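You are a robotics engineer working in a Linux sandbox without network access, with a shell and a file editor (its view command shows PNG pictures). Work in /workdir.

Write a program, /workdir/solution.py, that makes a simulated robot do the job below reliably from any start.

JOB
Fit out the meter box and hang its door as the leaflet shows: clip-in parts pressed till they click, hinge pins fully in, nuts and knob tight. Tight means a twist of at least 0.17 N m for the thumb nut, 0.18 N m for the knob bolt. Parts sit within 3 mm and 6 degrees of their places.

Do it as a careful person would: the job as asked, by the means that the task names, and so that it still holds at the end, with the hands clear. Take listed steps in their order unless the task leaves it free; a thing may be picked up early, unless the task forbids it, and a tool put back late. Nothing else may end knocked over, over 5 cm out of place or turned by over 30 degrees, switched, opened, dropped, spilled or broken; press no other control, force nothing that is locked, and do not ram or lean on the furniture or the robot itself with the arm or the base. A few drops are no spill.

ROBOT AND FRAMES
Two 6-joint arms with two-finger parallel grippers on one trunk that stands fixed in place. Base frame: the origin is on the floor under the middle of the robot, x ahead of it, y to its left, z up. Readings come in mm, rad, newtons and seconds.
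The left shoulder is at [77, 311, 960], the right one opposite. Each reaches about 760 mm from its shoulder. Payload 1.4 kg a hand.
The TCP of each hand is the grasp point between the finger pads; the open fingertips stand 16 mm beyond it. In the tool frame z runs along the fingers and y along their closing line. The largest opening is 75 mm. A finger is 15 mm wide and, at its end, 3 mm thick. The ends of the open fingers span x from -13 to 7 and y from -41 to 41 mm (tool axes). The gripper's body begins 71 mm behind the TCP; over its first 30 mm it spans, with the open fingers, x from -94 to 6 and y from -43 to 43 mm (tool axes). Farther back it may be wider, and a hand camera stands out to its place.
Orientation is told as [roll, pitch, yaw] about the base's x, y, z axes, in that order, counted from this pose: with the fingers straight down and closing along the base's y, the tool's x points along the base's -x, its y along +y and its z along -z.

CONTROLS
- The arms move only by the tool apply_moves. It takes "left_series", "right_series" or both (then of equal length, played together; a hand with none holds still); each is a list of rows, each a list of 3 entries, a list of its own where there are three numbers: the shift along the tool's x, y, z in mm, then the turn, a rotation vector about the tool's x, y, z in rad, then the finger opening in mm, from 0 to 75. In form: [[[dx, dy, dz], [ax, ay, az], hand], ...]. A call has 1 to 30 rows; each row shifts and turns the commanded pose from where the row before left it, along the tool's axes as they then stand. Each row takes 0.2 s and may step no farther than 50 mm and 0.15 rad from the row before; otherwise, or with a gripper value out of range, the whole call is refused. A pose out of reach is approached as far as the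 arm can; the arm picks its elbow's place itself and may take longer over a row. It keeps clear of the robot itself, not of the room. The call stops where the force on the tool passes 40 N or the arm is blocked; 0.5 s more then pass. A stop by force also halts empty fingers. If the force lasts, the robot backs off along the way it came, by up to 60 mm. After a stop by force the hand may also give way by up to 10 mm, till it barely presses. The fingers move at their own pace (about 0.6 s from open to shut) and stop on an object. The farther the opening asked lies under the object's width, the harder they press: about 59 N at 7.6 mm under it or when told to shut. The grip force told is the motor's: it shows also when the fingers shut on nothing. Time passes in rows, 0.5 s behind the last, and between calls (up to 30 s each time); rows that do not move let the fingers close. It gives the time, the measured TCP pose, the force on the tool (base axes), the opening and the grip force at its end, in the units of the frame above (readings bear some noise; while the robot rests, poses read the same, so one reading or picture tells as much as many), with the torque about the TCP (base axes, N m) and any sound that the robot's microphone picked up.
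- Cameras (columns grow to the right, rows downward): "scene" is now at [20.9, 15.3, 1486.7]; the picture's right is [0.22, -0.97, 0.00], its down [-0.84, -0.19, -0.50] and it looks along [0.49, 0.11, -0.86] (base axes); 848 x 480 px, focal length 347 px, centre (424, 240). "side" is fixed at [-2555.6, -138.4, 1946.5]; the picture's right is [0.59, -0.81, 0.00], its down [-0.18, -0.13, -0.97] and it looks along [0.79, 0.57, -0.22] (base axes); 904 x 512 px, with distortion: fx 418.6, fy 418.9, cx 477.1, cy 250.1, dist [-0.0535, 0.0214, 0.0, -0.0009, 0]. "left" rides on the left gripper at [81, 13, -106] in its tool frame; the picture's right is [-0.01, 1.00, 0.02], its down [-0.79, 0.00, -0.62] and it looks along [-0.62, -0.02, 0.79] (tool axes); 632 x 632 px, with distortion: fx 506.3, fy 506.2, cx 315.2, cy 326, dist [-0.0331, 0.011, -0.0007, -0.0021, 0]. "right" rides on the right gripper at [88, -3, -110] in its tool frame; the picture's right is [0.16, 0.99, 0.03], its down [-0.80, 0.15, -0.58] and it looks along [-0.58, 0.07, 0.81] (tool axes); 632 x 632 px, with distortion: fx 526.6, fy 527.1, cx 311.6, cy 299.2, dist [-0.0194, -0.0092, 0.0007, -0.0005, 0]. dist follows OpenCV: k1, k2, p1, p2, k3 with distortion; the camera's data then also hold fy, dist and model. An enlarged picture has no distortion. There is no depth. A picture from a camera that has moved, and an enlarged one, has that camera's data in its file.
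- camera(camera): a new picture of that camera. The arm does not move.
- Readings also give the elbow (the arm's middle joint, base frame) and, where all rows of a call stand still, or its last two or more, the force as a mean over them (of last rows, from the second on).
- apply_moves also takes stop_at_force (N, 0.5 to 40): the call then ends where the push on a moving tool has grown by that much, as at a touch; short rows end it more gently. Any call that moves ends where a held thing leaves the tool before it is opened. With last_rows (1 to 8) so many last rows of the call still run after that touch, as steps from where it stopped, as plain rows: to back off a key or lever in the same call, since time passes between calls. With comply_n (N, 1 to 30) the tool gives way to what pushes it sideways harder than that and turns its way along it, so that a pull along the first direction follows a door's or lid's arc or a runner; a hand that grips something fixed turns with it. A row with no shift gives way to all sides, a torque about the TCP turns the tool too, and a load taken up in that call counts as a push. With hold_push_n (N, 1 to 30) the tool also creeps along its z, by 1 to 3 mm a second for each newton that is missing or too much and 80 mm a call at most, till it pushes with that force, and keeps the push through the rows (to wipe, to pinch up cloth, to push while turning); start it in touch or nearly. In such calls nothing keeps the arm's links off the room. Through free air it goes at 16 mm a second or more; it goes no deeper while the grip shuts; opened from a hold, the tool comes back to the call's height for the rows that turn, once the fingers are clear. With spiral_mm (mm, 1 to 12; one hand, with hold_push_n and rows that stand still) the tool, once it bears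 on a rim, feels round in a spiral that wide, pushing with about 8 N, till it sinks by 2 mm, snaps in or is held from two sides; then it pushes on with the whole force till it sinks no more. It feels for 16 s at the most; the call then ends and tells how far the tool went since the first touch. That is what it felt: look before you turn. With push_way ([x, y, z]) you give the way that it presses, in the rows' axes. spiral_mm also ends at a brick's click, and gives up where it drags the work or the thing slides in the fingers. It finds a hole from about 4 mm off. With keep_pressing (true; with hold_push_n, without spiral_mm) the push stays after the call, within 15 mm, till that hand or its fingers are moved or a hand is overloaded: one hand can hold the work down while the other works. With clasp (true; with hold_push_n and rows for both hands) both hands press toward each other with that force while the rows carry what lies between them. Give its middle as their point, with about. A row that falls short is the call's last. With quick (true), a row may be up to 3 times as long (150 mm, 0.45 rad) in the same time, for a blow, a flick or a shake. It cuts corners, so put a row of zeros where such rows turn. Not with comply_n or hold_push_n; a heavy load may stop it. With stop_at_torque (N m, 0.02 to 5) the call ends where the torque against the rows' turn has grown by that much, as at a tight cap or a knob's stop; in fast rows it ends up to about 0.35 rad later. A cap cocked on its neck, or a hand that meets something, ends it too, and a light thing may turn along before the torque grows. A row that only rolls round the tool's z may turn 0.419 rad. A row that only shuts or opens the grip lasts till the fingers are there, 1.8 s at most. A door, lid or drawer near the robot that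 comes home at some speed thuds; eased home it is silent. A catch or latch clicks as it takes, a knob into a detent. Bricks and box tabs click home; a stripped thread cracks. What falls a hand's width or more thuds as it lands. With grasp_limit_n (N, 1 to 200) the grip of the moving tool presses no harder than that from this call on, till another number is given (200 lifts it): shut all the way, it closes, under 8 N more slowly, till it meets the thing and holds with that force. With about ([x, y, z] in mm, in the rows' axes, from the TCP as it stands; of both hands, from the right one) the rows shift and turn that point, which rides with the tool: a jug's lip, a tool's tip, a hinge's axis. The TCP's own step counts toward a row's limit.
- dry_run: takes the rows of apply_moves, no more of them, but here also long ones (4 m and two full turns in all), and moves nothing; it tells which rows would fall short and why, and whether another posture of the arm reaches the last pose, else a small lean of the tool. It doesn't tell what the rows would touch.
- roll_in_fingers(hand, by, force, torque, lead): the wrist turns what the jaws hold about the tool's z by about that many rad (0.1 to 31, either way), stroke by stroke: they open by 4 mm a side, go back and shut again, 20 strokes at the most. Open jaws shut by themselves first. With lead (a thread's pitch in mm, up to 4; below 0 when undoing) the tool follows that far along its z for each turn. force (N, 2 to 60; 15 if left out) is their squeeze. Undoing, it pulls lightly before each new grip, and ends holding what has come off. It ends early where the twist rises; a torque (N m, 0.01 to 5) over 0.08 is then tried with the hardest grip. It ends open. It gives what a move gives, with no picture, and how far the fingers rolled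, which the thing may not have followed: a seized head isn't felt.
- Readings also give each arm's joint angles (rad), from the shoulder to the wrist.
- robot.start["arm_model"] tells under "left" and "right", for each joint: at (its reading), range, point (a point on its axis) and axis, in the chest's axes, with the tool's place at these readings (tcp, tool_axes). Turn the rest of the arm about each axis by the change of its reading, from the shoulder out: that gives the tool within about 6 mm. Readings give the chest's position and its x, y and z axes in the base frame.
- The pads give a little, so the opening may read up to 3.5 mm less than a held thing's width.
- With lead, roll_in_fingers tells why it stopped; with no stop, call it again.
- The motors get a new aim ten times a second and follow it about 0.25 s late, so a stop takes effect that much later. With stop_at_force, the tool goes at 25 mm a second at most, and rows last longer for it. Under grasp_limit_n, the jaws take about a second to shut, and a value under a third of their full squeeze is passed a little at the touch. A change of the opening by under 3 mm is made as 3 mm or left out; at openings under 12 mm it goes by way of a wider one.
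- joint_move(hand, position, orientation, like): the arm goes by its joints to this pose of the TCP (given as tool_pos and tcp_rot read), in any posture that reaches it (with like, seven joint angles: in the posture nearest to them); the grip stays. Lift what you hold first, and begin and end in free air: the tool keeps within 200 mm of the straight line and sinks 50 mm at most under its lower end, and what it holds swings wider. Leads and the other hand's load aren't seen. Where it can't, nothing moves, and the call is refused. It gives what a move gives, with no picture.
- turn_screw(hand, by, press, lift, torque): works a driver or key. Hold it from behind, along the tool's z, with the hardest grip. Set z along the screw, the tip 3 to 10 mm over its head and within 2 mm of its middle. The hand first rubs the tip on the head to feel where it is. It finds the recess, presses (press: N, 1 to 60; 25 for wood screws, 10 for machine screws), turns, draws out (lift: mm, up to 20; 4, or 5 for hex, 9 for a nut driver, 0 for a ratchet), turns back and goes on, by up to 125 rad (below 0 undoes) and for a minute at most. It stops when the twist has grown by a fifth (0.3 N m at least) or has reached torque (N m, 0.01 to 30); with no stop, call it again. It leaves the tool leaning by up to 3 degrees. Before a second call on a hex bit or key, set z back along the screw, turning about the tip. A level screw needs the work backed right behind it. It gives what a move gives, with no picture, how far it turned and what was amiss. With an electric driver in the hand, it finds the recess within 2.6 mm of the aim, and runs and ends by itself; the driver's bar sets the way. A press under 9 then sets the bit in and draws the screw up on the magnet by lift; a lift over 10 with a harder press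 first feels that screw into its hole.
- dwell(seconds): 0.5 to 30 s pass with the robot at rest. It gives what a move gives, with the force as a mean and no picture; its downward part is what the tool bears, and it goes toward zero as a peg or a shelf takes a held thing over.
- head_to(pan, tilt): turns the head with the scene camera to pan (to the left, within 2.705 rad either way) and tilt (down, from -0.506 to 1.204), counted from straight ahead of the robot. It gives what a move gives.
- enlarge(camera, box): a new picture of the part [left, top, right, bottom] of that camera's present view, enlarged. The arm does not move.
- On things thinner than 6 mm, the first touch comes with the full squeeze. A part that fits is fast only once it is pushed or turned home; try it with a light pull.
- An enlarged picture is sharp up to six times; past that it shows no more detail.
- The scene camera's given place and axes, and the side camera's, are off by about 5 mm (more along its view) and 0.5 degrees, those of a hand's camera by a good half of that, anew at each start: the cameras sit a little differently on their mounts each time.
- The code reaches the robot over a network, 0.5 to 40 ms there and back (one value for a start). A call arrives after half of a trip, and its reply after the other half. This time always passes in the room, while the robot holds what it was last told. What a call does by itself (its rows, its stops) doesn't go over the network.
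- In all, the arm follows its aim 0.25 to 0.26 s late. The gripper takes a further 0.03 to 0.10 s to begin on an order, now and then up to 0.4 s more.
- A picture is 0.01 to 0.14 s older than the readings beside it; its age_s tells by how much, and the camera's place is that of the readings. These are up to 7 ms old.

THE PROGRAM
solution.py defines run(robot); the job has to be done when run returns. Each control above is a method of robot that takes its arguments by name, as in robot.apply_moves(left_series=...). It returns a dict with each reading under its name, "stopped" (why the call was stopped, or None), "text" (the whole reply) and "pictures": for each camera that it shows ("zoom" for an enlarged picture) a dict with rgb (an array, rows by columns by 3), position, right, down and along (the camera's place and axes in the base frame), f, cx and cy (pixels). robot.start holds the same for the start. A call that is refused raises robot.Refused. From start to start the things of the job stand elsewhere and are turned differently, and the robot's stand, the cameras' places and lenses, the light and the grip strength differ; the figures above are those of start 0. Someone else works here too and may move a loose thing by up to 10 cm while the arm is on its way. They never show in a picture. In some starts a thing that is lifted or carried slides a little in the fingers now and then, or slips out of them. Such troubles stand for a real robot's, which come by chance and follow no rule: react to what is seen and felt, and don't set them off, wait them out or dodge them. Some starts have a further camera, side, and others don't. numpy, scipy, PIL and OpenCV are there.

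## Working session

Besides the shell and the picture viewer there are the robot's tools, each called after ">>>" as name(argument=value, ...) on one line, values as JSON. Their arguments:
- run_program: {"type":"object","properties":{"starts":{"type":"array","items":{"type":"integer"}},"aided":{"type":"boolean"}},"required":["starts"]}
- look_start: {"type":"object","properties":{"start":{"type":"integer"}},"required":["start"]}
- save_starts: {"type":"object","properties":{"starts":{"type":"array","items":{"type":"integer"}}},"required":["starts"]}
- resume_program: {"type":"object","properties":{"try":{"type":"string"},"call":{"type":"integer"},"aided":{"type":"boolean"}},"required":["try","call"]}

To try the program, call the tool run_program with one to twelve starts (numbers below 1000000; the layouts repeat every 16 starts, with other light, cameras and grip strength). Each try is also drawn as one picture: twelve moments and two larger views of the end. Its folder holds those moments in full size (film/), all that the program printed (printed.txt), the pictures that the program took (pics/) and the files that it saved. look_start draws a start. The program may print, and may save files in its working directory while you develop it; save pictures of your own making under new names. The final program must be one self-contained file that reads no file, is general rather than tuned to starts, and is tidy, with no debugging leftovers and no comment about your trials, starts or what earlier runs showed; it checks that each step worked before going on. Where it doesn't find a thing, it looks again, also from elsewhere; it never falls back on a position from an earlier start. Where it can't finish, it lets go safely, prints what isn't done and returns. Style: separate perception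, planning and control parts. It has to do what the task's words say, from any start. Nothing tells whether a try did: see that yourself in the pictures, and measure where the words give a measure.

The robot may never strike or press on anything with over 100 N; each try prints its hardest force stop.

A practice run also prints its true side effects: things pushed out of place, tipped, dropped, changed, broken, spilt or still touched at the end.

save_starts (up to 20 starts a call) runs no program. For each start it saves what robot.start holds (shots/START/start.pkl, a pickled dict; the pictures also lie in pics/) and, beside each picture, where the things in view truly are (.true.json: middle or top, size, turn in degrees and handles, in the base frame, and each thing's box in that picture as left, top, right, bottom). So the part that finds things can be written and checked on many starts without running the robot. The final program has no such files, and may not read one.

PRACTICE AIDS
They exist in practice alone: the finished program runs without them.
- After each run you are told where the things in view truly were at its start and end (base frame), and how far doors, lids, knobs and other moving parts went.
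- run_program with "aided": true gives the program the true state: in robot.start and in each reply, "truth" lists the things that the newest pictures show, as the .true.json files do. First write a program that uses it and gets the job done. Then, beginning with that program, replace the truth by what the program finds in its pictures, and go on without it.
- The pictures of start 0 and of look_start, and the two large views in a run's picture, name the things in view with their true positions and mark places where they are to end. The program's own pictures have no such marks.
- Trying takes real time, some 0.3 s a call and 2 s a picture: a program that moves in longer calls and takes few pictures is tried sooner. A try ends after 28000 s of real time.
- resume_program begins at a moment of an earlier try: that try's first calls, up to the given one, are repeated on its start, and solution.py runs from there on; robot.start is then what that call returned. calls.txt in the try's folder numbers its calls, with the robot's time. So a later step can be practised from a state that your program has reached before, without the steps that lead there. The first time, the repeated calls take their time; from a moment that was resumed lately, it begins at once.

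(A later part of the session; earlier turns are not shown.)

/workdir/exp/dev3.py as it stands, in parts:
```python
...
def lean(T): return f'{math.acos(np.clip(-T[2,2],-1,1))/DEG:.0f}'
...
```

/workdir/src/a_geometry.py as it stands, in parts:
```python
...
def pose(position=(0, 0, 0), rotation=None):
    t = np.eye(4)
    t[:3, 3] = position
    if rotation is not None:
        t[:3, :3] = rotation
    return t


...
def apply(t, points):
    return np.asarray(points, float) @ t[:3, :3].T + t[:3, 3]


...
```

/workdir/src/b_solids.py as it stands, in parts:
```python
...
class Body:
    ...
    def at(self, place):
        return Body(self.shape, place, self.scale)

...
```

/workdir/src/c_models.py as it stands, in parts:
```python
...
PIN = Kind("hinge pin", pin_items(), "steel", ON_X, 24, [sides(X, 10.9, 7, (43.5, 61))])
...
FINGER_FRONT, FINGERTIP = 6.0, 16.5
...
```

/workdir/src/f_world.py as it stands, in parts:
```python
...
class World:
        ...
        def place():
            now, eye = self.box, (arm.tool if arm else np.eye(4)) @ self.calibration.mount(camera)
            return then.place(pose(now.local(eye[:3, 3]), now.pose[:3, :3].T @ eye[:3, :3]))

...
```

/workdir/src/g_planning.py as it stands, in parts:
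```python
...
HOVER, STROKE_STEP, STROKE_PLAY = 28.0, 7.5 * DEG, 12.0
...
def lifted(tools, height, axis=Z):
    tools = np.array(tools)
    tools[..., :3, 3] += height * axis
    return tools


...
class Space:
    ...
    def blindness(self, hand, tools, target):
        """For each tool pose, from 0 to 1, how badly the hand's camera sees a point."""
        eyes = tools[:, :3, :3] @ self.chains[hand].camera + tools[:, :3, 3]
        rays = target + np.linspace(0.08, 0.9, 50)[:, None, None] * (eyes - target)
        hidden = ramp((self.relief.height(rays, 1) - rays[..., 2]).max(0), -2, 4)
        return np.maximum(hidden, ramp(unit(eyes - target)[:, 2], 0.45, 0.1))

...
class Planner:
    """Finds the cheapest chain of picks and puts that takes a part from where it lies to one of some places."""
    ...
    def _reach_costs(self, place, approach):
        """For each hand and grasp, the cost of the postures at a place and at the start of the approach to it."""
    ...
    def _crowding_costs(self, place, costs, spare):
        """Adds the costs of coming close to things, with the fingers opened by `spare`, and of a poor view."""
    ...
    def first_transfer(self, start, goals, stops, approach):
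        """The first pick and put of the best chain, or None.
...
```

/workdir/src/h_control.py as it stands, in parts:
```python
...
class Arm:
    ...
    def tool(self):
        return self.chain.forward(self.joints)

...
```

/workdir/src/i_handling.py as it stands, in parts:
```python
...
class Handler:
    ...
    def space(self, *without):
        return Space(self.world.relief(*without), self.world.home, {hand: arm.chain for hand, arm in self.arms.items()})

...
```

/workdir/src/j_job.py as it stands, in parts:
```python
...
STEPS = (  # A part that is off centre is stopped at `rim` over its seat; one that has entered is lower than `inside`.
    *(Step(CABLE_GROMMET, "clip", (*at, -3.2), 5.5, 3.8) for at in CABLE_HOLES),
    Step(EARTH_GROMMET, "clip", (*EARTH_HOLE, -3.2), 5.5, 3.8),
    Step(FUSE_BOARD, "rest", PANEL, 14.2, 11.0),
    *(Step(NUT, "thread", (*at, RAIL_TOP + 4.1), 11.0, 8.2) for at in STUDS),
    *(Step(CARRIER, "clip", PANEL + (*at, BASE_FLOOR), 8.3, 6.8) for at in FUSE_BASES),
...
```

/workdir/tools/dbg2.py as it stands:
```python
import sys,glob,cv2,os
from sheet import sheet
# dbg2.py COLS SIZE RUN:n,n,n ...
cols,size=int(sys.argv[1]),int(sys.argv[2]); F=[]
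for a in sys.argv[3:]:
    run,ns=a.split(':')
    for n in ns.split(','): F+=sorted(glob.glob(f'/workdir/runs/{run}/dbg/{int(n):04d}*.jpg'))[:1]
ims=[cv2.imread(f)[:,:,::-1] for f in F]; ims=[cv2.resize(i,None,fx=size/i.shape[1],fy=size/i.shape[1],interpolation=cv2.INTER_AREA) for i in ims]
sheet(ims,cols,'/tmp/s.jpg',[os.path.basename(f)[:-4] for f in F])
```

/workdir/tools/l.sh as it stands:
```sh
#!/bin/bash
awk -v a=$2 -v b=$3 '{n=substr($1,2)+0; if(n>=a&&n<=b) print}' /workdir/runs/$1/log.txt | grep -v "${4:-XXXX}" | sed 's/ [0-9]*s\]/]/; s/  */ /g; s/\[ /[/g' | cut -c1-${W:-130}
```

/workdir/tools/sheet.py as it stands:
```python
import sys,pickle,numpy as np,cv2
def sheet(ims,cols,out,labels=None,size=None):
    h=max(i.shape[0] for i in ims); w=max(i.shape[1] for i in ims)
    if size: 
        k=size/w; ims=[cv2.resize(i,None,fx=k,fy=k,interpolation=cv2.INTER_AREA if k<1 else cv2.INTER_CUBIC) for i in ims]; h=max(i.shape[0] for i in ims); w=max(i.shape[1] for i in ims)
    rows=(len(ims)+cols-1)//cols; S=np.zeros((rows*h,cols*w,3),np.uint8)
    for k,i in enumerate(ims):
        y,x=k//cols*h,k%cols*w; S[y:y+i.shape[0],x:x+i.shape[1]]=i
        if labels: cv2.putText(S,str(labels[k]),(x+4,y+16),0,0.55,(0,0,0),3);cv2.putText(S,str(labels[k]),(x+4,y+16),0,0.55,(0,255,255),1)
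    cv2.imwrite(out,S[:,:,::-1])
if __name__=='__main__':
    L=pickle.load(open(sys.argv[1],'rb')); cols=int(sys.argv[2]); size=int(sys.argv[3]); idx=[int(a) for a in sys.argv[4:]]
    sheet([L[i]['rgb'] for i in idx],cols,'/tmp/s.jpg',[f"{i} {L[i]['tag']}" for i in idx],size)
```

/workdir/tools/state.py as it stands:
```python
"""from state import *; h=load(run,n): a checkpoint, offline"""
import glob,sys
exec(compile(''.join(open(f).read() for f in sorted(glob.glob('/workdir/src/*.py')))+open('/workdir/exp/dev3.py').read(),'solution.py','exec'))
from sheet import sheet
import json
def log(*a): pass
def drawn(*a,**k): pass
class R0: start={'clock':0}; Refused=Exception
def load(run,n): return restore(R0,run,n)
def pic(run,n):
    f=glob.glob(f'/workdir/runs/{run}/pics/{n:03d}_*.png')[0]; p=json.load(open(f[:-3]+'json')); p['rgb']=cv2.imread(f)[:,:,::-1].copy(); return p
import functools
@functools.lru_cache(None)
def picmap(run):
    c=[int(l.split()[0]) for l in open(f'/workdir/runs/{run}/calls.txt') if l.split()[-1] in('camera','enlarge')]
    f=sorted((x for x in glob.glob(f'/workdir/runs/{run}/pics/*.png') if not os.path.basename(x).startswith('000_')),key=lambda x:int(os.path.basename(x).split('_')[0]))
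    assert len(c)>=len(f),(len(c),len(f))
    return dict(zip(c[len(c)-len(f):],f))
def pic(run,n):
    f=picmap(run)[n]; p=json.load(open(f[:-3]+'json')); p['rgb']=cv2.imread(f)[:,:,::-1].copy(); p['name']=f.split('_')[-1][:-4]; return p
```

View /tmp/s.jpg

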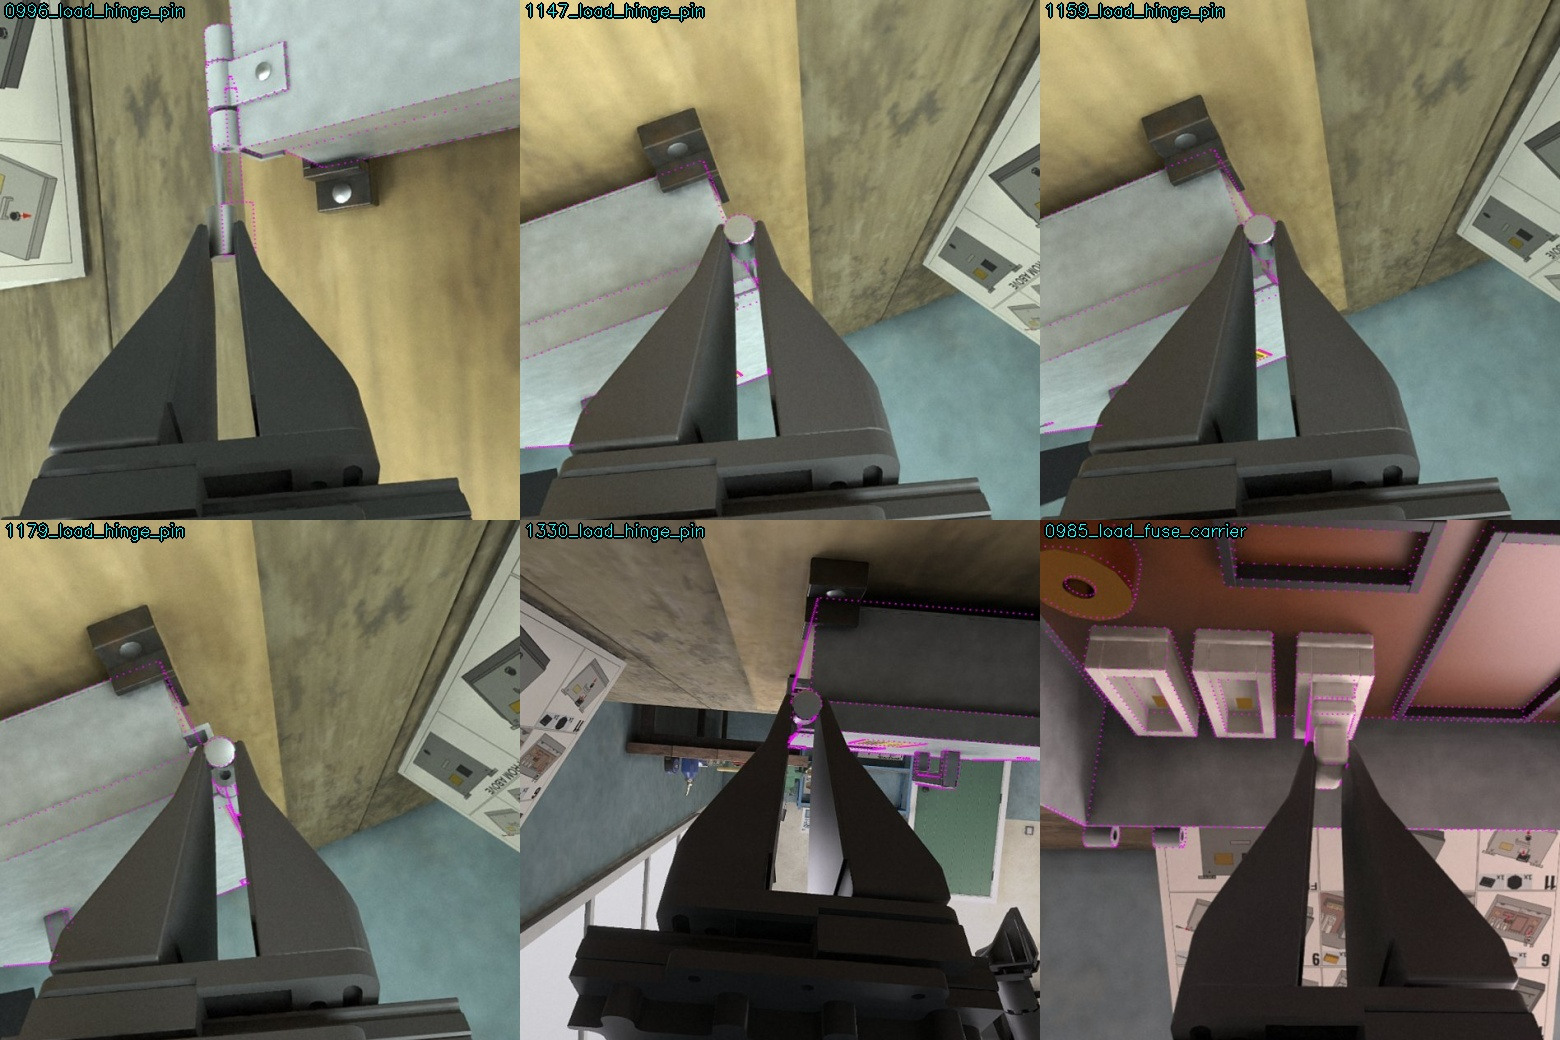

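```bash
cd /workdir/tools && export OMP_NUM_THREADS=1 && cat > t1.py <<'E'
from state import *
h=load('042_start23',1271); w=h.world
part=[p for p in w.parts if p.kind is PIN and not p.fitted][0]; st=[s for s in STEPS if s.kind is PIN][1]
box=w.box; seat=box.place(pose(st.seat,st.turn)); P=Planner(PIN,box.scale,h.space(part)); ap=(st.rim*box.scale+18)*seat[:3,2]
c0=P._reach_costs(seat,ap); c1=P._crowding_costs(seat,c0.copy(),5)
n=len(P.tools)//24
stops=h.stops(part,part.body.middle)
cs=[]
for s in stops:
    c=P._reach_costs(s,HOVER*Z); c+=np.where(np.abs(s[2,:3]@P.tools[:,:3,1].T)<.1,0,np.inf); cs.append(P._crowding_costs(s,c,7)[1].reshape(24,n).min(0))
cs=np.min(cs,0)
for i in range(n):
    k=c1[1].reshape(24,n)[:,i].argmin(); T=seat@P.tools[k*n+i]; t=P.tools[i]
    if np.isfinite(c0[1].reshape(24,n)[:,i].min()): print(i,'z',t[2,2].round(2),'x',t[2,0].round(2),'tip',apply(t,(0,0,FINGERTIP)).round(1),'flaw',P.flaws[1,i].round(1),'reach',c0[1].reshape(24,n)[:,i].min().round(1),'goal',c1[1,k*n+i].round(1),'blind',P.space.blindness('right',lifted([T],15),apply(seat,P.middle)+5*Z).round(1),'stop',cs[i].round(1))
E
python3 t1.py | head -70
```

```text
10 z -0.97 x -0.26 tip [ 0.   0.  48.4] flaw 1.5 reach 4.8 goal inf blind [1.] stop inf
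11 z -0.97 x -0.26 tip [ 0.  -0.5 46.5] flaw 1.1 reach 4.8 goal inf blind [1.] stop inf
12 z -0.97 x -0.26 tip [ 0.  -1.  44.6] flaw 0.7 reach 4.8 goal inf blind [1.] stop inf
13 z -0.97 x -0.26 tip [ 0.  -1.7 42.2] flaw 0.1 reach 4.8 goal inf blind [1.] stop inf
14 z -0.97 x -0.26 tip [ 0.  -2.6 38.8] flaw 0.0 reach 4.8 goal inf blind [0.9] stop inf
15 z -0.92 x -0.38 tip [ 0.   0.  48.4] flaw 1.5 reach 2.9 goal 5.1 blind [0.] stop inf
16 z -0.92 x -0.38 tip [ 0.  -0.8 46.6] flaw 1.0 reach 2.9 goal 6.0 blind [0.] stop inf
17 z -0.92 x -0.38 tip [ 0.  -1.5 44.7] flaw 0.6 reach 2.9 goal 7.1 blind [0.] stop inf
18 z -0.92 x -0.38 tip [ 0.  -2.5 42.4] flaw 0.0 reach 2.9 goal inf blind [1.] stop inf
19 z -0.92 x -0.38 tip [ 0.  -3.8 39.2] flaw 0.0 reach 2.9 goal inf blind [0.9] stop inf
20 z -0.87 x -0.5 tip [ 0.   0.  48.4] flaw 1.5 reach 1.7 goal 2.1 blind [0.] stop inf
21 z -0.87 x -0.5 tip [ 0.  -1.  46.7] flaw 1.0 reach 1.7 goal 2.1 blind [0.] stop inf
22 z -0.87 x -0.5 tip [ 0. -2. 45.] flaw 0.5 reach 1.7 goal 2.9 blind [0.] stop inf
23 z -0.87 x -0.5 tip [ 0.  -3.2 42.8] flaw 0.0 reach 1.7 goal inf blind [0.9] stop inf
24 z -0.87 x -0.5 tip [ 0.  -5.  39.8] flaw 0.0 reach 1.7 goal inf blind [0.9] stop inf
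25 z -0.79 x -0.61 tip [ 0.   0.  48.4] flaw 1.5 reach 0.8 goal 1.3 blind [0.] stop inf
26 z -0.79 x -0.61 tip [ 0.  -1.2 46.9] flaw 1.0 reach 0.8 goal 1.5 blind [0.] stop inf
27 z -0.79 x -0.61 tip [ 0.  -2.4 45.3] flaw 0.5 reach 0.8 goal 2.7 blind [0.] stop inf
28 z -0.79 x -0.61 tip [ 0.  -4.  43.3] flaw 0.0 reach 0.8 goal inf blind [0.9] stop inf
29 z -0.79 x -0.61 tip [ 0.  -6.1 40.5] flaw 0.0 reach 0.8 goal inf blind [0.9] stop inf
30 z -0.71 x -0.71 tip [ 0.   0.  48.4] flaw 1.5 reach 0.6 goal 1.1 blind [0.] stop inf
31 z -0.71 x -0.71 tip [ 0.  -1.4 47. ] flaw 0.9 reach 0.6 goal 1.9 blind [0.] stop inf
32 z -0.71 x -0.71 tip [ 0.  -2.8 45.6] flaw 0.5 reach 0.6 goal 3.7 blind [0.] stop inf
33 z -0.71 x -0.71 tip [ 0.  -4.6 43.8] flaw 0.0 reach 0.6 goal inf blind [0.9] stop inf
34 z -0.71 x -0.71 tip [ 0.  -7.1 41.4] flaw 0.0 reach 0.6 goal inf blind [0.9] stop inf
35 z -0.61 x -0.79 tip [ 0.   0.  48.4] flaw 1.5 reach 0.4 goal 1.0 blind [0.] stop inf
36 z -0.61 x -0.79 tip [ 0.  -1.6 47.2] flaw 0.9 reach 0.4 goal 2.6 blind [0.] stop inf
37 z -0.61 x -0.79 tip [ 0.  -3.2 46. ] flaw 0.4 reach 0.4 goal inf blind [0.9] stop inf
38 z -0.61 x -0.79 tip [ 0.  -5.2 44.5] flaw 0.0 reach 0.4 goal inf blind [0.9] stop inf
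39 z -0.61 x -0.79 tip [ 0.  -7.9 42.4] flaw 0.0 reach 0.4 goal inf blind [0.9] stop inf
40 z -0.5 x -0.87 tip [ 0.   0.  48.4] flaw 1.6 reach 0.3 goal 1.4 blind [0.] stop 1.7
41 z -0.5 x -0.87 tip [ 0.  -1.7 47.4] flaw 0.9 reach 0.3 goal 3.6 blind [0.] stop 4.1
42 z -0.5 x -0.87 tip [ 0.  -3.5 46.4] flaw 0.4 reach 0.3 goal inf blind [0.9] stop inf
43 z -0.5 x -0.87 tip [ 0.  -5.6 45.2] flaw 0.1 reach 0.3 goal inf blind [0.9] stop inf
44 z -0.5 x -0.87 tip [ 0.  -8.7 43.4] flaw 0.1 reach 0.3 goal inf blind [0.9] stop inf
45 z -0.38 x -0.92 tip [ 0.   0.  48.4] flaw 1.7 reach 0.2 goal 2.0 blind [0.] stop 0.9
46 z -0.38 x -0.92 tip [ 0.  -1.8 47.7] flaw 0.8 reach 0.2 goal 10.9 blind [0.5] stop 3.0
47 z -0.38 x -0.92 tip [ 0.  -3.7 46.9] flaw 0.3 reach 0.2 goal inf blind [0.9] stop inf
48 z -0.38 x -0.92 tip [ 0. -6. 46.] flaw 0.2 reach 0.2 goal inf blind [0.9] stop inf
49 z -0.38 x -0.92 tip [ 0.  -9.2 44.6] flaw 0.2 reach 0.2 goal inf blind [0.9] stop inf
50 z -0.26 x -0.97 tip [ 0.   0.  48.4] flaw 1.7 reach 0.1 goal 3.0 blind [0.] stop 0.3
51 z -0.26 x -0.97 tip [ 0.  -1.9 47.9] flaw 0.8 reach 0.1 goal 4.3 blind [0.] stop 2.0
52 z -0.26 x -0.97 tip [ 0.  -3.9 47.4] flaw 0.3 reach 0.1 goal inf blind [0.9] stop inf
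53 z -0.26 x -0.97 tip [ 0.  -6.3 46.8] flaw 0.2 reach 0.1 goal inf blind [0.9] stop inf
54 z -0.26 x -0.97 tip [ 0.  -9.7 45.9] flaw 0.2 reach 0.1 goal inf blind [0.9] stop inf
55 z -0.13 x -0.99 tip [ 0.   0.  48.4] flaw 1.8 reach 0.3 goal 11.4 blind [0.5] stop 0.0
56 z -0.13 x -0.99 tip [ 0.  -2.  48.2] flaw 0.8 reach 0.3 goal inf blind [0.9] stop 1.1
57 z -0.13 x -0.99 tip [ 0.  -4.  47.9] flaw 0.3 reach 0.3 goal inf blind [0.9] stop 3.8
58 z -0.13 x -0.99 tip [ 0.  -6.4 47.6] flaw 0.2 reach 0.3 goal inf blind [0.9] stop inf
59 z -0.13 x -0.99 tip [ 0.  -9.9 47.1] flaw 0.2 reach 0.3 goal inf blind [0.9] stop inf
60 z -0.0 x -1.0 tip [ 0.   0.  48.4] flaw 1.8 reach 0.9 goal inf blind [0.9] stop 0.0
61 z -0.0 x -1.0 tip [ 0.  -2.  48.4] flaw 0.9 reach 0.9 goal inf blind [0.9] stop 0.5
62 z -0.0 x -1.0 tip [ 0.  -4.  48.4] flaw 0.3 reach 0.9 goal inf blind [0.9] stop 2.5
63 z -0.0 x -1.0 tip [ 0.  -6.5 48.4] flaw 0.2 reach 0.9 goal inf blind [0.9] stop inf
64 z -0.0 x -1.0 tip [  0.  -10.   48.4] flaw 0.2 reach 0.9 goal inf blind [0.9] stop inf
65 z 0.13 x -0.99 tip [ 0.   0.  48.4] flaw 1.8 reach 1.6 goal inf blind [0.9] stop 0.0
66 z 0.13 x -0.99 tip [ 0.  -2.  48.7] flaw 0.9 reach 1.6 goal inf blind [0.9] stop 1.1
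67 z 0.13 x -0.99 tip [ 0. -4. 49.] flaw 0.3 reach 1.6 goal inf blind [0.9] stop 3.7
68 z 0.13 x -0.99 tip [ 0.  -6.4 49.3] flaw 0.2 reach 1.6 goal inf blind [0.9] stop inf
69 z 0.13 x -0.99 tip [ 0.  -9.9 49.7] flaw 0.2 reach 1.5 goal inf blind [0.9] stop inf
70 z 0.26 x -0.97 tip [ 0.   0.  48.4] flaw 1.8 reach 3.1 goal inf blind [0.9] stop 0.3
71 z 0.26 x -0.97 tip [ 0.  -1.9 49. ] flaw 1.0 reach 3.1 goal inf blind [0.9] stop 1.9
72 z 0.26 x -0.97 tip [ 0.  -3.9 49.5] flaw 0.4 reach 3.1 goal inf blind [0.9] stop inf
73 z 0.26 x -0.97 tip [ 0.  -6.3 50.1] flaw 0.2 reach 3.0 goal inf blind [0.9] stop inf
74 z 0.26 x -0.97 tip [ 0.  -9.7 51. ] flaw 0.2 reach 3.0 goal inf blind [0.9] stop inf
75 z 0.38 x -0.92 tip [ 0.   0.  48.4] flaw 1.8 reach 4.5 goal inf blind [0.9] stop 0.9
76 z 0.38 x -0.92 tip [ 0.  -1.8 49.2] flaw 1.0 reach 4.4 goal inf blind [0.9] stop 2.9
77 z 0.38 x -0.92 tip [ 0.  -3.7 50. ] flaw 0.5 reach 4.4 goal inf blind [0.9] stop inf
78 z 0.38 x -0.92 tip [ 0.  -6.  50.9] flaw 0.2 reach 4.4 goal inf blind [0.9] stop inf
79 z 0.38 x -0.92 tip [ 0.  -9.2 52.3] flaw 0.2 reach 4.3 goal inf blind [0.9] stop inf
```

```bash
cd /workdir/tools && export OMP_NUM_THREADS=1 && python3 t1.py | tail -n +71 | grep -v "goal inf" | head -30; python3 dbg2.py 3 420 042_start20:1257,1126 042_start22:1357
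```

```text
195 z -0.38 x 0.92 tip [ 0.   0.  48.4] flaw 1.8 reach 0.2 goal 3.5 blind [0.] stop 0.9
200 z -0.5 x 0.87 tip [ 0.   0.  48.4] flaw 1.8 reach 0.3 goal 1.6 blind [0.] stop 1.6
201 z -0.5 x 0.87 tip [ 0.   1.7 47.4] flaw 1.0 reach 0.3 goal 3.8 blind [0.] stop 4.0
205 z -0.61 x 0.79 tip [ 0.   0.  48.4] flaw 1.7 reach 0.4 goal 2.5 blind [0.3] stop 4.1
206 z -0.61 x 0.79 tip [ 0.   1.6 47.2] flaw 1.0 reach 0.4 goal 4.1 blind [0.3] stop inf
210 z -0.71 x 0.71 tip [ 0.   0.  48.4] flaw 1.6 reach 0.6 goal 4.5 blind [0.6] stop 6.9
211 z -0.71 x 0.71 tip [ 0.   1.4 47. ] flaw 1.1 reach 0.6 goal 5.3 blind [0.6] stop inf
212 z -0.71 x 0.71 tip [ 0.   2.8 45.6] flaw 0.6 reach 0.6 goal 7.2 blind [0.6] stop inf
215 z -0.79 x 0.61 tip [ 0.   0.  48.4] flaw 1.6 reach 0.8 goal 6.6 blind [0.9] stop inf
216 z -0.79 x 0.61 tip [ 0.   1.2 46.9] flaw 1.1 reach 0.8 goal 6.8 blind [0.9] stop inf
217 z -0.79 x 0.61 tip [ 0.   2.4 45.3] flaw 0.5 reach 0.8 goal 8.0 blind [0.9] stop inf
218 z -0.79 x 0.61 tip [ 0.   4.  43.3] flaw 0.0 reach 0.8 goal 10.4 blind [0.9] stop inf
220 z -0.87 x 0.5 tip [ 0.   0.  48.4] flaw 1.5 reach 1.7 goal 8.1 blind [1.] stop inf
221 z -0.87 x 0.5 tip [ 0.   1.  46.7] flaw 1.1 reach 1.7 goal 8.1 blind [1.] stop inf
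222 z -0.87 x 0.5 tip [ 0.  2. 45.] flaw 0.6 reach 1.7 goal 8.9 blind [1.] stop inf
225 z -0.92 x 0.38 tip [ 0.   0.  48.4] flaw 1.5 reach 2.8 goal 9.2 blind [1.] stop inf
226 z -0.92 x 0.38 tip [ 0.   0.8 46.6] flaw 1.0 reach 2.8 goal 9.2 blind [1.] stop inf
227 z -0.92 x 0.38 tip [ 0.   1.5 44.7] flaw 0.6 reach 2.8 goal 10.0 blind [1.] stop inf
230 z -0.97 x 0.26 tip [ 0.   0.  48.4] flaw 1.5 reach 5.1 goal 11.1 blind [1.] stop inf
231 z -0.97 x 0.26 tip [ 0.   0.5 46.5] flaw 1.1 reach 4.9 goal 11.4 blind [1.] stop inf
232 z -0.97 x 0.26 tip [ 0.   1.  44.6] flaw 0.7 reach 4.8 goal 12.0 blind [1.] stop inf
```

View /tmp/s.jpg

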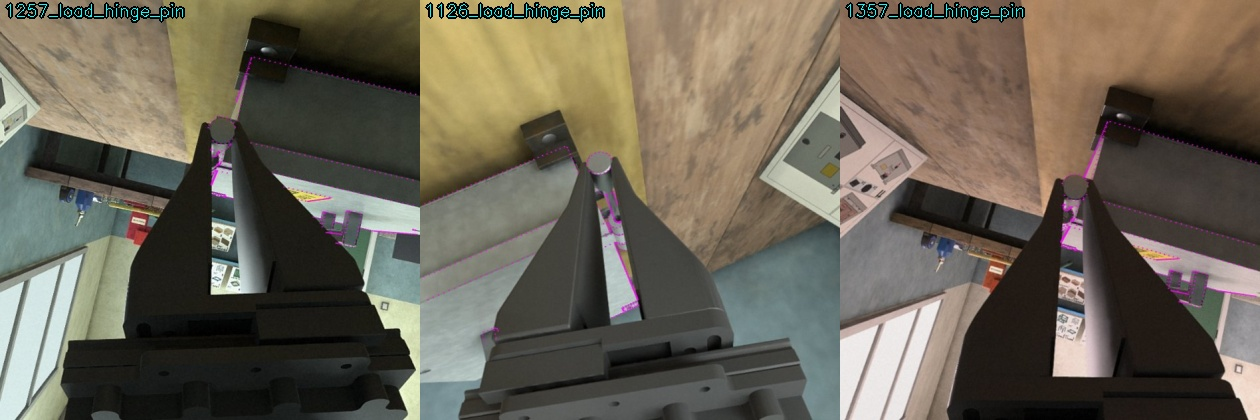

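```bash
cd /workdir/tools && export OMP_NUM_THREADS=1 && cat > t1.py <<'E'
from state import *
h=load('042_start23',1271); w=h.world
part=[p for p in w.parts if p.kind is PIN and not p.fitted][0]; st=[s for s in STEPS if s.kind is PIN][1]
box=w.box; seat=box.place(pose(st.seat,st.turn)); ap=(st.rim*box.scale+18)*seat[:3,2]
for i in range(3):
    P=Planner(PIN,box.scale,h.space(part)); n=len(P.tools)//24
    t=P.first_transfer(part.body.pose,[seat],h.stops(part,part.body.middle),ap)
    print(t.grasp.hand,t.grasp.tool[2].round(2),lean(part.body.pose@t.grasp.tool),lean(t.place@t.grasp.tool),t.place[:3,3],t.place[:3,2],t.final)
    if t.final:
        c=P._reach_costs(part.body.pose,HOVER*Z); c0=c.copy(); c=P._crowding_costs(part.body.pose,c,7)
        for k in (40,45,50,195,200,205,210,215): print(k,c0[1].reshape(24,n)[:,k].min().round(1),c[1].reshape(24,n)[:,k].min().round(1))
        break
    part.body=part.body.at(t.place)
E
python3 t1.py; ./l.sh 042_start23 1286 1310 'sight'
```

```text
left [ 0.99  0.   -0.13 50.59] 12 7 [504.28 176.   753.79] [-1.  0.  0.] False
right [ 0.71  0.   -0.71 60.11] 45 45 [ 578.07 -107.38  817.07] [-0.09 -1.    0.  ] True
40 4.1 inf
45 4.3 inf
50 4.5 inf
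195 0.4 inf
200 0.3 inf
205 0.5 inf
210 0.7 8.7
215 0.8 inf
[1286] load 0.51 n82 [0.1 -0.4 0.2] [-0. 1.2 -0.2] w 8.4
[1286] off [-0.7 -1.9 26.7] [-1.5 -0.1 -0.4] lean 5
[1291] part hinge pin 0.36 n120 [-1.2 0.4 -0.6] [-0.2 1.6 -1.5]
[1295] jig 0.56 n399 [-0.2 -0.8 0. ] [0. 0. 0.2] [481.99 -15.29 759.6 -1.66 0.93]
[1298] part hinge pin 0.24 n81 [2.7 1.7 -0.7] [-0.1 -0.6 0.9]
[1301] home [1.6 0.2 -0.7]
[1302] part hinge pin 0.58 n54 [1.2 1.6 -0.2] [0.2 -1.2 1.1]
[1305] load 0.33 n41 [0.1 0.3 0.2] [0. -0.1 -0.2] w 8.6
[1305] pick hinge pin right 10.1 reads 8.6 lean 52 grip 59.4 tip [0.2 -0.3 47.4] plan [0. 0. 48.4]
[1308] load 0.46 n38 [0.3 -0. -0.1] [1.8 -0.2 -0.3] w 8.6
[1308] off [-3.4 -2. 22.7] [-0.6 -0.6 0.3] lean 51
[1310] load 0.52 n40 [0.3 -0. -0.1] [-0.4 0. 0.3] w 8.6
[1310] off [18.8 -1. -0. ] [-0.5 -0.3 -0.1] lean 51
```

```bash
cd /workdir/tools && W=110 ./l.sh 042_start20 850 945 'sight\|load\|jig' | cut -c1-110 | head -60; W=110 ./l.sh 042_start22 66 125 'jig' | head -40
```

```text
[850] off [-0.6 -1.8 3.8] [0.8 0.6 -0.6] lean 24
[850] misfit [4.2 1.9]
[852] off [-0.5 0.4 6. ] [0. 0.2 0. ] lean 22
[854] off [-0. 1.8 3.7] [0. -0.2 0.1] lean 22
[854] misfit [3.7 1.8]
[856] off [2.3 3.4 15.6] [0.6 0.3 -0.1] lean 23
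[858] off [-0.7 -0.4 4.2] [-0.3 0.2 0.2] lean 22
[858] misfit [4.4 0.8]
[859] push 10 [0.3 0.8 4.4] [-1.0, -0.3, 10.0]
[860] push 16 [0.2 -0.5 5.2] [-3.4, 1.5, 20.3]
[861] push 22 [-1.5 0.5 4. ] [-3.0, 1.5, 25.8]
[862] push 6 [-0.9 -0.3 3.6] [-2.9, 0.8, 8.5]
[863] off [-0.5 -1.3 3.3] [-0.8 0.2 -0.2] lean 22
[863] misfit [3.7 1.4]
[865] off [0.5 -0.8 12.6] [0.1 0.2 -0. ] lean 23
[867] off [-0.4 -0.4 3.3] [0.1 -0.2 -0.1] lean 23
[867] misfit [3.4 0.6]
[868] push 10 [0.3 -0.1 4.3] [-2.1, 0.7, 11.6]
[869] push 16 [0.3 -0.5 5.1] [1.1, -0.4, 20.8]
[870] push 22 [-1.3 0.6 3.6] [-1.9, -0.3, 25.2]
[871] push 6 [-0.2 -0.1 3.6] [1.3, -0.5, 9.8]
[872] off [-0.3 -0.2 3.1] [0.1 0.1 -0.1] lean 23
[872] misfit [3.1 0.4]
[878] home [1.2 -0.8 -1.6]
[880] push 12 [1.7 -0.8 3.9] [-3.0, 1.0, 14.6]
[881] push 18 [1.2 -1.3 3.7] [-0.7, 0.1, 20.6]
[882] push 24 [-1.1 0.5 -1.8] [-1.6, 0.0, 28.4]
[883] push 28 [-0.7 0. 1.3] [1.6, -1.5, 26.4]
[884] push 32 [-0.6 0.3 -0.5] [-2.3, -0.2, 32.5]
[885] push 35 [-0.3 0.6 -0.5] [2.3, -1.1, 34.3]
[886] push 6 [1.1 -1.5 2.8] [-1.0, 1.3, 3.7]
[887] TROUBLE the main switch does not click
[887] _run_module_as_main:203 _run_code:88 <module>:75 run:2724 run:2643 persist:2438 carry_out:2478 fit:2507 
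[908] survey missing []
[910] part main switch 0.55 n179 [0.5 -0.4 0.9] [0.2 1.6 -1.6]
[917] home [-0.1 -3.4 0.2]
[918] part main switch 0.63 n199 [1.9 -0. 1.1] [0.1 -2. 1.1]
[920] home [-0.8 0.2 0.1]
[921] part main switch 0.62 n199 [-0.2 0.2 0.4] [0.2 -1.8 0.3]
[924] pick main switch left 17.5 reads 17.0 lean 22 grip 54.9 tip [0. -1.7 12.2] plan [0. -3.8 14.2]
[926] off [-1.5 0.5 13.8] [1.7 -0.6 -0.1] lean 17
[928] off [-1.3 -1. 10.9] [-0. 0. -0.1] lean 15
[930] off [0.7 -0.1 -0.1] [-0.3 0.6 -0.1] lean 15
[930] misfit [0.1 0.7]
[931] push 10 [0.9 1.2 -0.4] [1.8, -0.9, 8.9]
[932] NOTE heard: snap
[932] push 16 [1.1 1. -0.3] [2.9, -0.2, 18.5]
[933] push 6 [1.4 1. -1.6] [2.0, -0.3, 9.7]
[936] CHECKPOINT main switch 2355s real 89s cpu
[942] part electric meter 0.71 n427 [0.4 -0.9 -0.3] [-0.6 -0.4 0.1]
[69] sight 0.39 n55 [-3. -1.6 0.8] [-0.2 0.1 -0.1]
[69] part fuse carrier 0.63 n104 [-0.7 -0.4 -0.3] [-1.6 -1.1 -0.6]
[69] part neutral link 0.62 n53 [2. 2.2 0.1] [-1. 0.7 -0.4]
[69] NO ROOM fuse carrier
[71] sight 0.41 n68 [-1.2 0.4 0.2] [-0.2 -0.2 0.2]
[71] part fuse carrier 0.62 n136 [0.9 0.1 -0.3] [0.2 3.7 2.7]
[71] part neutral link 0.61 n52 [1.7 0.3 -0. ] [-0.4 0.4 -0.2]
[71] NO ROOM fuse carrier
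[73] sight 0.44 n37 [-1.9 -0.2 0.1] [0.1 0.2 -0.1]
[73] part fuse carrier 0.45 n189 [0.1 0.3 0.4] [-0.6 -2.3 -6.7]
[73] part neutral link 0.77 n76 [3. 1.5 -0.2] [-0.2 0.5 1.1]
[73] NO ROOM fuse carrier
[75] sight 0.66 n105 [1.4 -0.3 -0.7] [-0.2 -0.2 0.2]
[75] part fuse carrier 0.54 n210 [0.6 -0.3 -1. ] [0.8 0.4 4.3]
[75] part neutral link 0.40 n221 [-4.4 -1.6 -0.1] [-0.5 -0.5 3.1]
[75] NO ROOM fuse carrier
[77] sight 0.39 n62 [-3.5 -0.4 0.9] [0.3 0.8 -0.7]
[77] part fuse carrier 0.62 n132 [1.3 0.7 -0.1] [-0.5 1.3 2.6]
[77] part neutral link 0.64 n52 [2.1 1. 0.2] [-0.2 1. 0. ]
[77] NO ROOM fuse carrier
[79] sight 0.49 n34 [-1.4 0.1 0.9] [-0.4 -0.2 0.3]
[79] part fuse carrier 0.66 n210 [0.5 -0.2 0.2] [0.2 -3.1 -2.2]
[79] part neutral link 0.77 n76 [3.2 0.8 0.1] [0.1 0.8 -0.5]
[79] NO ROOM fuse carrier
[81] sight 0.38 n74 [-1.4 -0.3 -0.8] [-0. -0. 0.]
[81] part fuse carrier 0.61 n137 [0.1 0.4 -0.6] [0.1 3.1 2.7]
[81] part neutral link 0.62 n52 [0.8 0.2 -0.1] [0.1 0.1 0.7]
[81] NO ROOM fuse carrier
[81] TROUBLE no grasp takes the fuse carrier to its place
[81] _run_module_as_main:203 _run_code:88 <module>:75 run:2724 run:2641 draw_near:2463 persist:2438 secure:247
[94] recheck neutral link [531. -362. 767.] 0.52 0.51 n244 [-4.1 -2. -0.1] [-0.3 -2.1 0.6]
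[94] recheck thumb nut [459. -136. 755.] 0.47 0.44 n112 [-0.1 0. -0. ] [-3.1 -1.7 -0.4]
[94] find thumb nut [(0.47, array([459., -136., 755.]))]
[94] find thumb nut [(0.47, array([459., -136., 755.]))]
[94] survey missing []
[97] sight 0.49 n40 [-2.4 -0.9 0.1] [0. 0.3 -0.3]
[97] part fuse carrier 0.61 n132 [0.1 -0.1 0.1] [-0.3 1.1 -0. ]
[97] part neutral link 0.74 n78 [2.7 1.4 -0. ] [-0. 0.4 0.3]
[97] NO ROOM fuse carrier
[97] TROUBLE there is no free way
```

```bash
cd /workdir/tools && W=110 ./l.sh 042_start20 825 850 'sight\|jig\|misfit' | head -20; python3 dbg2.py 3 500 042_start20:867,910 042_start22:71,75,77,97;  W=110 ./l.sh 042_start22 98 150 'jig\|sight' | head -20
```

```text
[826] part main switch 0.56 n87 [-1.6 0.7 -0.1] [0.1 0.5 4.1]
[833] part main switch 0.74 n188 [-0.9 -1. -0.1] [0. -0.9 -3.5]
[835] home [0.5 0.8 -0.3]
[836] part main switch 0.62 n199 [-0.7 0.9 0.7] [0.4 0.3 -0.3]
[839] load 0.49 n173 [0.2 0.3 -0. ] [0.1 1. -0.2] w 17.0
[839] pick main switch left 17.5 reads 17.0 lean 22 grip 55.1 tip [-0.3 -1.3 21. ] plan [0. -0.8 21.6]
[841] load 0.59 n164 [-0.1 -0. -0.1] [-0.3 0.5 -0. ] w 17.0
[841] off [-0.5 1.6 16.5] [-0.6 -0.2 0. ] lean 24
[843] load 0.56 n173 [-0. 0. 0.] [-0.1 0.1 -0.1] w 17.0
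[843] off [-1.8 1.2 15.6] [-0.2 -0.2 0.1] lean 24
[845] load 0.61 n160 [-0. 0. -0.] [-0. 0. 0.] w 17.0
[845] off [-0.6 0.4 7. ] [0.2 0.2 -0. ] lean 25
[846] push 10 [0.6 -0.3 8. ] [-2.1, 0.9, 12.4]
[847] push 16 [0.6 -0.7 8.7] [-4.3, 1.0, 19.4]
[848] push 22 [-3.4 0.1 4.7] [-1.5, 0.0, 26.0]
[849] push 6 [-2. -0.5 4.2] [-0.7, 0.4, 13.2]
[850] load 0.62 n155 [-0.1 -0. -0.1] [0.1 -1.4 -0.4] w 17.0
[850] off [-0.6 -1.8 3.8] [0.8 0.6 -0.6] lean 24
[110] recheck neutral link [532. -361. 767.] 0.39 0.50 n239 [-5.5 -3. -0.2] [-0.1 -2.2 0.9]
[110] recheck thumb nut [459. -136. 755.] 0.46 0.42 n117 [-0.1 0.1 -0. ] [0.3 -1.4 0.2]
[110] find neutral link [(0.51, array([527., -364., 767.]))]
[110] find thumb nut [(0.46, array([459., -136., 755.]))]
[110] find thumb nut [(0.46, array([459., -136., 755.]))]
[110] survey missing []
[112] part fuse carrier 0.56 n210 [-1.4 -0.8 0.1] [0.7 -1.8 -2.9]
[112] part neutral link 0.38 n189 [-0.2 0.6 -0.3] [0.7 -1.8 -0.8]
[113] home [-0.5 -0.7 -0.2]
[114] part fuse carrier 0.51 n210 [0.6 0.2 -0.1] [-0.1 -0.8 -0.3]
[117] load 0.46 n133 [-0. -0. 0.8] [-0.5 4.7 3.3] w 26.6
[117] pick fuse carrier right 27.9 reads 26.6 lean 46 grip 53.3 tip [0.6 0.3 22.3] plan [0. 0. 22.3]
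[120] load 0.56 n134 [-0. 0.2 0. ] [-0.4 0.6 0.1] w 26.6
[120] off [1.7 -2.3 22.7] [-1.6 -0.7 0.3] lean 41
[125] part fuse carrier 0.51 n206 [1. -1.9 -0.8] [-0.4 -2.8 0.1]
[125] part fuse carrier 0.60 n230 [0.8 0.3 0. ] [0.4 2. -0.4]
[125] part cable grommet 0.51 n180 [-1. -0. 0.6] [0.1 0.8 -0.8]
[130] part fuse carrier 0.63 n206 [-0.2 -0. -0.2] [0.5 -1. 0.2]
[130] part fuse carrier 0.64 n196 [0.5 -0.7 -0. ] [0.5 1.2 1. ]
[130] part cable grommet 0.57 n196 [-0.6 -0.2 0.4] [0.4 -0.2 1. ]
```

View /tmp/s.jpg

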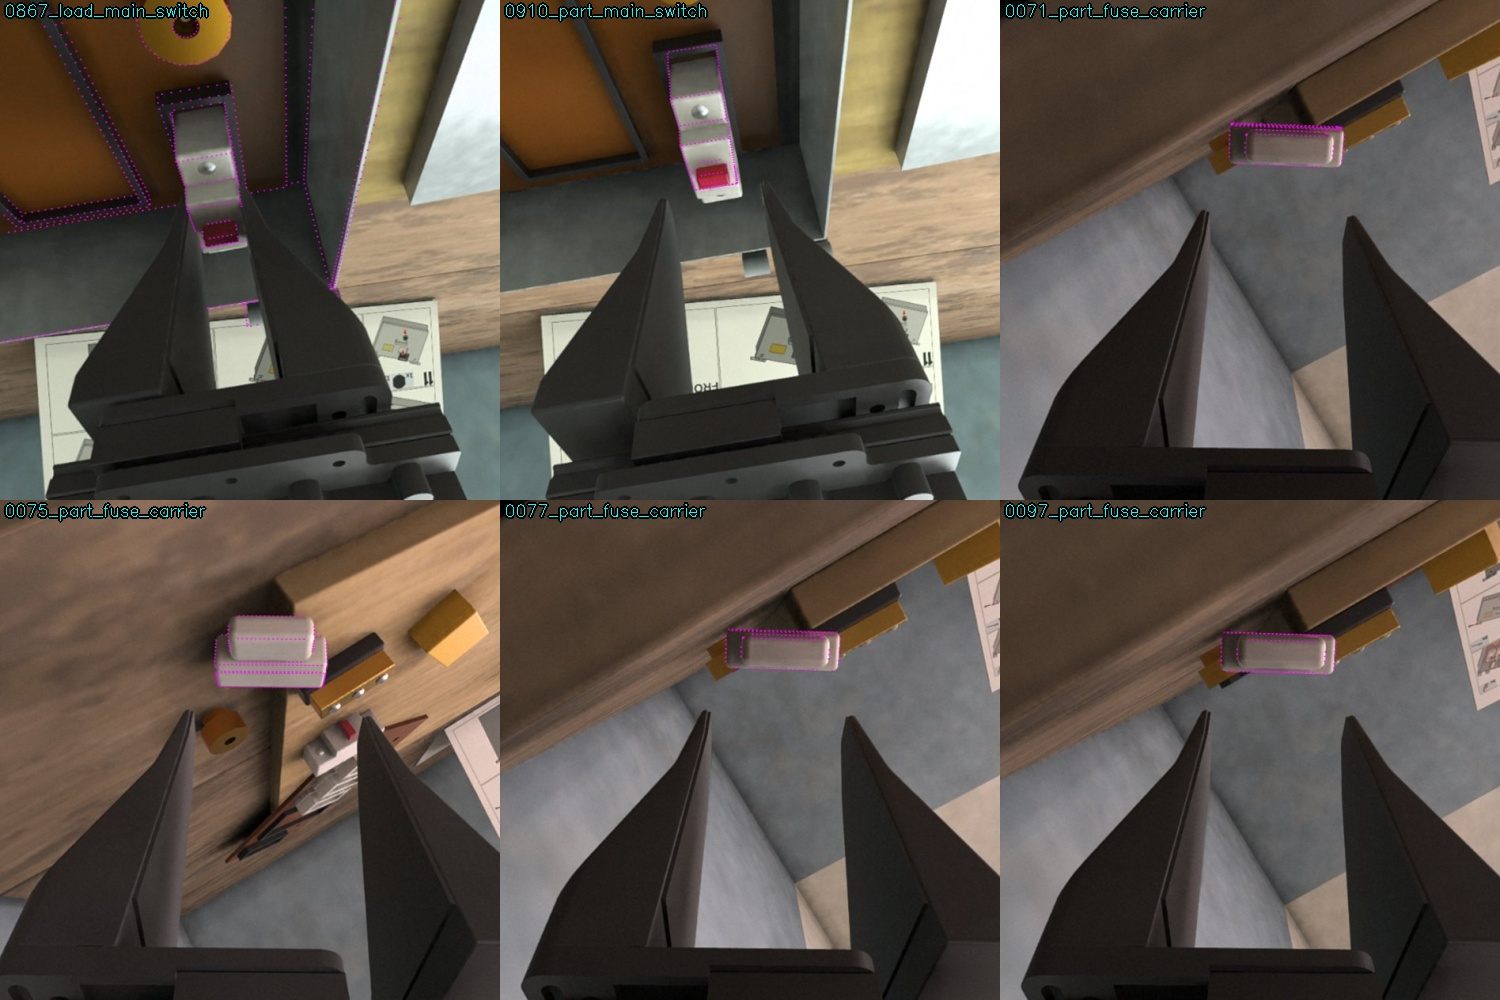

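```bash
cd /workdir/tools && ./l.sh 042_start23 980 1008 'sight\|jig\|misfit\|off' | head -16; echo; ./l.sh 042_start22 933 960 'sight\|jig\|misfit\|off\|push'; echo;  ./l.sh 042_start23 1312 1343 'jig\|misfit\|off\|push\|load'
```

```text
[980] load 0.44 n105 [-0.9 0. -0.6] [-1.5 0.3 -1. ] w 8.4
[982] load 0.26 n111 [-0.1 0. -0.1] [-0.8 0.1 -0.4] w 8.4
[984] load 0.32 n106 [-1.2 -0.3 -0.7] [-1. 0.2 -1.5] w 8.4
[986] load 0.25 n113 [0. -0. 0.] [-1.1 0.1 0. ] w 8.4
[988] load 0.34 n94 [0.1 0.1 0. ] [-1.9 0.2 -1.1] w 8.6
[990] load 0.31 n115 [-1.4 0.2 -1. ] [-0.4 0.2 -1.2] w 8.6
[992] load 0.20 n113 [-0.6 0.1 -0.5] [0.9 0. -0.1] w 8.6
[994] load 0.27 n119 [-0.1 -0.1 -0. ] [-0.7 0.1 -0.6] w 8.6
[996] load 0.26 n113 [0.1 0.1 0. ] [-0.3 0. -0.5] w 8.6
[998] load 0.31 n113 [-1.6 0.1 -1.1] [-0.3 0.2 -0.9] w 8.6
[1000] load 0.23 n113 [0.9 -0.1 0.6] [-0.1 -0.1 0.7] w 8.6
[1002] load 0.28 n113 [0.8 -0.1 0.5] [0.1 -0.1 -0.4] w 8.6
[1004] load 0.20 n114 [-0.7 -0.1 -0.5] [-0. 0.1 0.1] w 8.6
[1004] load 0.23 n60 [0.9 5.7 -2.4] [2.9 -0.1 1.6] w 8.6
[1006] load 0.26 n107 [-1.4 0.2 -0.9] [-0. 0.3 -0.4] w 8.6
[1008] load 0.19 n104 [-0.6 -0. -0.4] [-0.2 0.1 -0.9] w 8.6

[933] load 0.46 n164 [0.4 -0.4 0.2] [-0.5 0.1 -0.1] w 9.4
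[933] pick fuse carrier right 10.2 reads 9.4 lean 35 grip 52.9 tip [-0.6 0.5 20.9] plan [0. 0. 22.3]
[935] load 0.43 n155 [-0. 0. 0.] [-0.1 -0.1 -0.1] w 9.4
[937] load 0.51 n162 [-0.1 0.1 -0.2] [-0. -0.5 0.2] w 9.4
[939] load 0.50 n143 [-0. 0. 0.] [-0.4 -0.1 0. ] w 9.4
[941] load 0.46 n167 [0.2 -0. 0.4] [0.2 1.2 -0.1] w 9.4
[943] load 0.44 n161 [-0.2 0.1 -0.5] [-0.3 -0.9 0.1] w 9.4
[945] load 0.51 n146 [0.1 0.1 0.2] [0. -0.3 -0.3] w 9.4
[947] load 0.50 n201 [-0.3 -0.1 -0.7] [0.8 -1.2 0.6] w 9.4
[952] load 0.51 n143 [0.3 0. 0.7] [-0.5 1.1 -0.3] w 9.4
[954] load 0.49 n144 [-0. 0.1 -0.1] [-0.2 0. -0.1] w 9.4
[956] load 0.51 n147 [0. -0. 0.] [-0.3 -0. 0.1] w 9.4
[958] load 0.53 n144 [-0. 0. 0.] [0.2 0.1 -0.3] w 9.4
[960] load 0.56 n190 [0.2 -0.2 0.5] [-0. 1.1 0.1] w 9.4

[1312] sight 0.46 n109 [-0.2 -0.5 0.4] [0. -0. 0.1]
[1314] sight 0.48 n115 [0.3 -0.7 0.1] [-0. -0.1 -0. ]
[1316] sight 0.47 n113 [-0.1 -0.9 0.5] [0.1 -0. -0.1]
[1318] sight 0.50 n114 [0.3 -0.6 -0. ] [-0. -0.1 0. ]
[1320] sight 0.51 n116 [0.3 -1.5 0.4] [0. -0.1 -0.1]
[1322] sight 0.50 n109 [-0.3 -0.3 0.2] [-0. -0.1 0.1]
[1324] sight 0.48 n113 [-0.2 -0.8 0.5] [0.1 -0.1 0.1]
[1326] sight 0.50 n112 [0.8 -0.5 0.2] [-0. -0.1 -0. ]
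[1328] sight 0.47 n113 [-0.1 -0.6 0. ] [0. -0. -0.]
[1330] sight 0.48 n105 [0.4 -0.1 0. ] [-0. 0.1 0. ]
[1332] sight 0.48 n115 [0.2 -0.8 0.2] [0.1 -0. -0. ]
[1334] sight 0.48 n103 [0.3 -0.3 -0.1] [-0.1 0. -0. ]
[1336] sight 0.47 n113 [0.1 -0.3 0.5] [-0.1 -0. -0. ]
[1338] sight 0.51 n121 [0.3 -0.2 0.4] [-0.1 -0.1 0. ]
[1343] sight 0.50 n132 [-0.5 0.7 0.7] [0.1 0. 0.1]
[1343] depth hinge pin True 0.48 n52 [0.3 -5.9 -0.4] [1. 10.8 -0.1]
[1343] TROUBLE the hinge pin stands out of its seat
[1343] _run_module_as_main:203 _run_code:88 <module>:75 run:2724 run:2643 persist:2438 carry_out:2478 fit:2507 bed_down:2581 inspe
```

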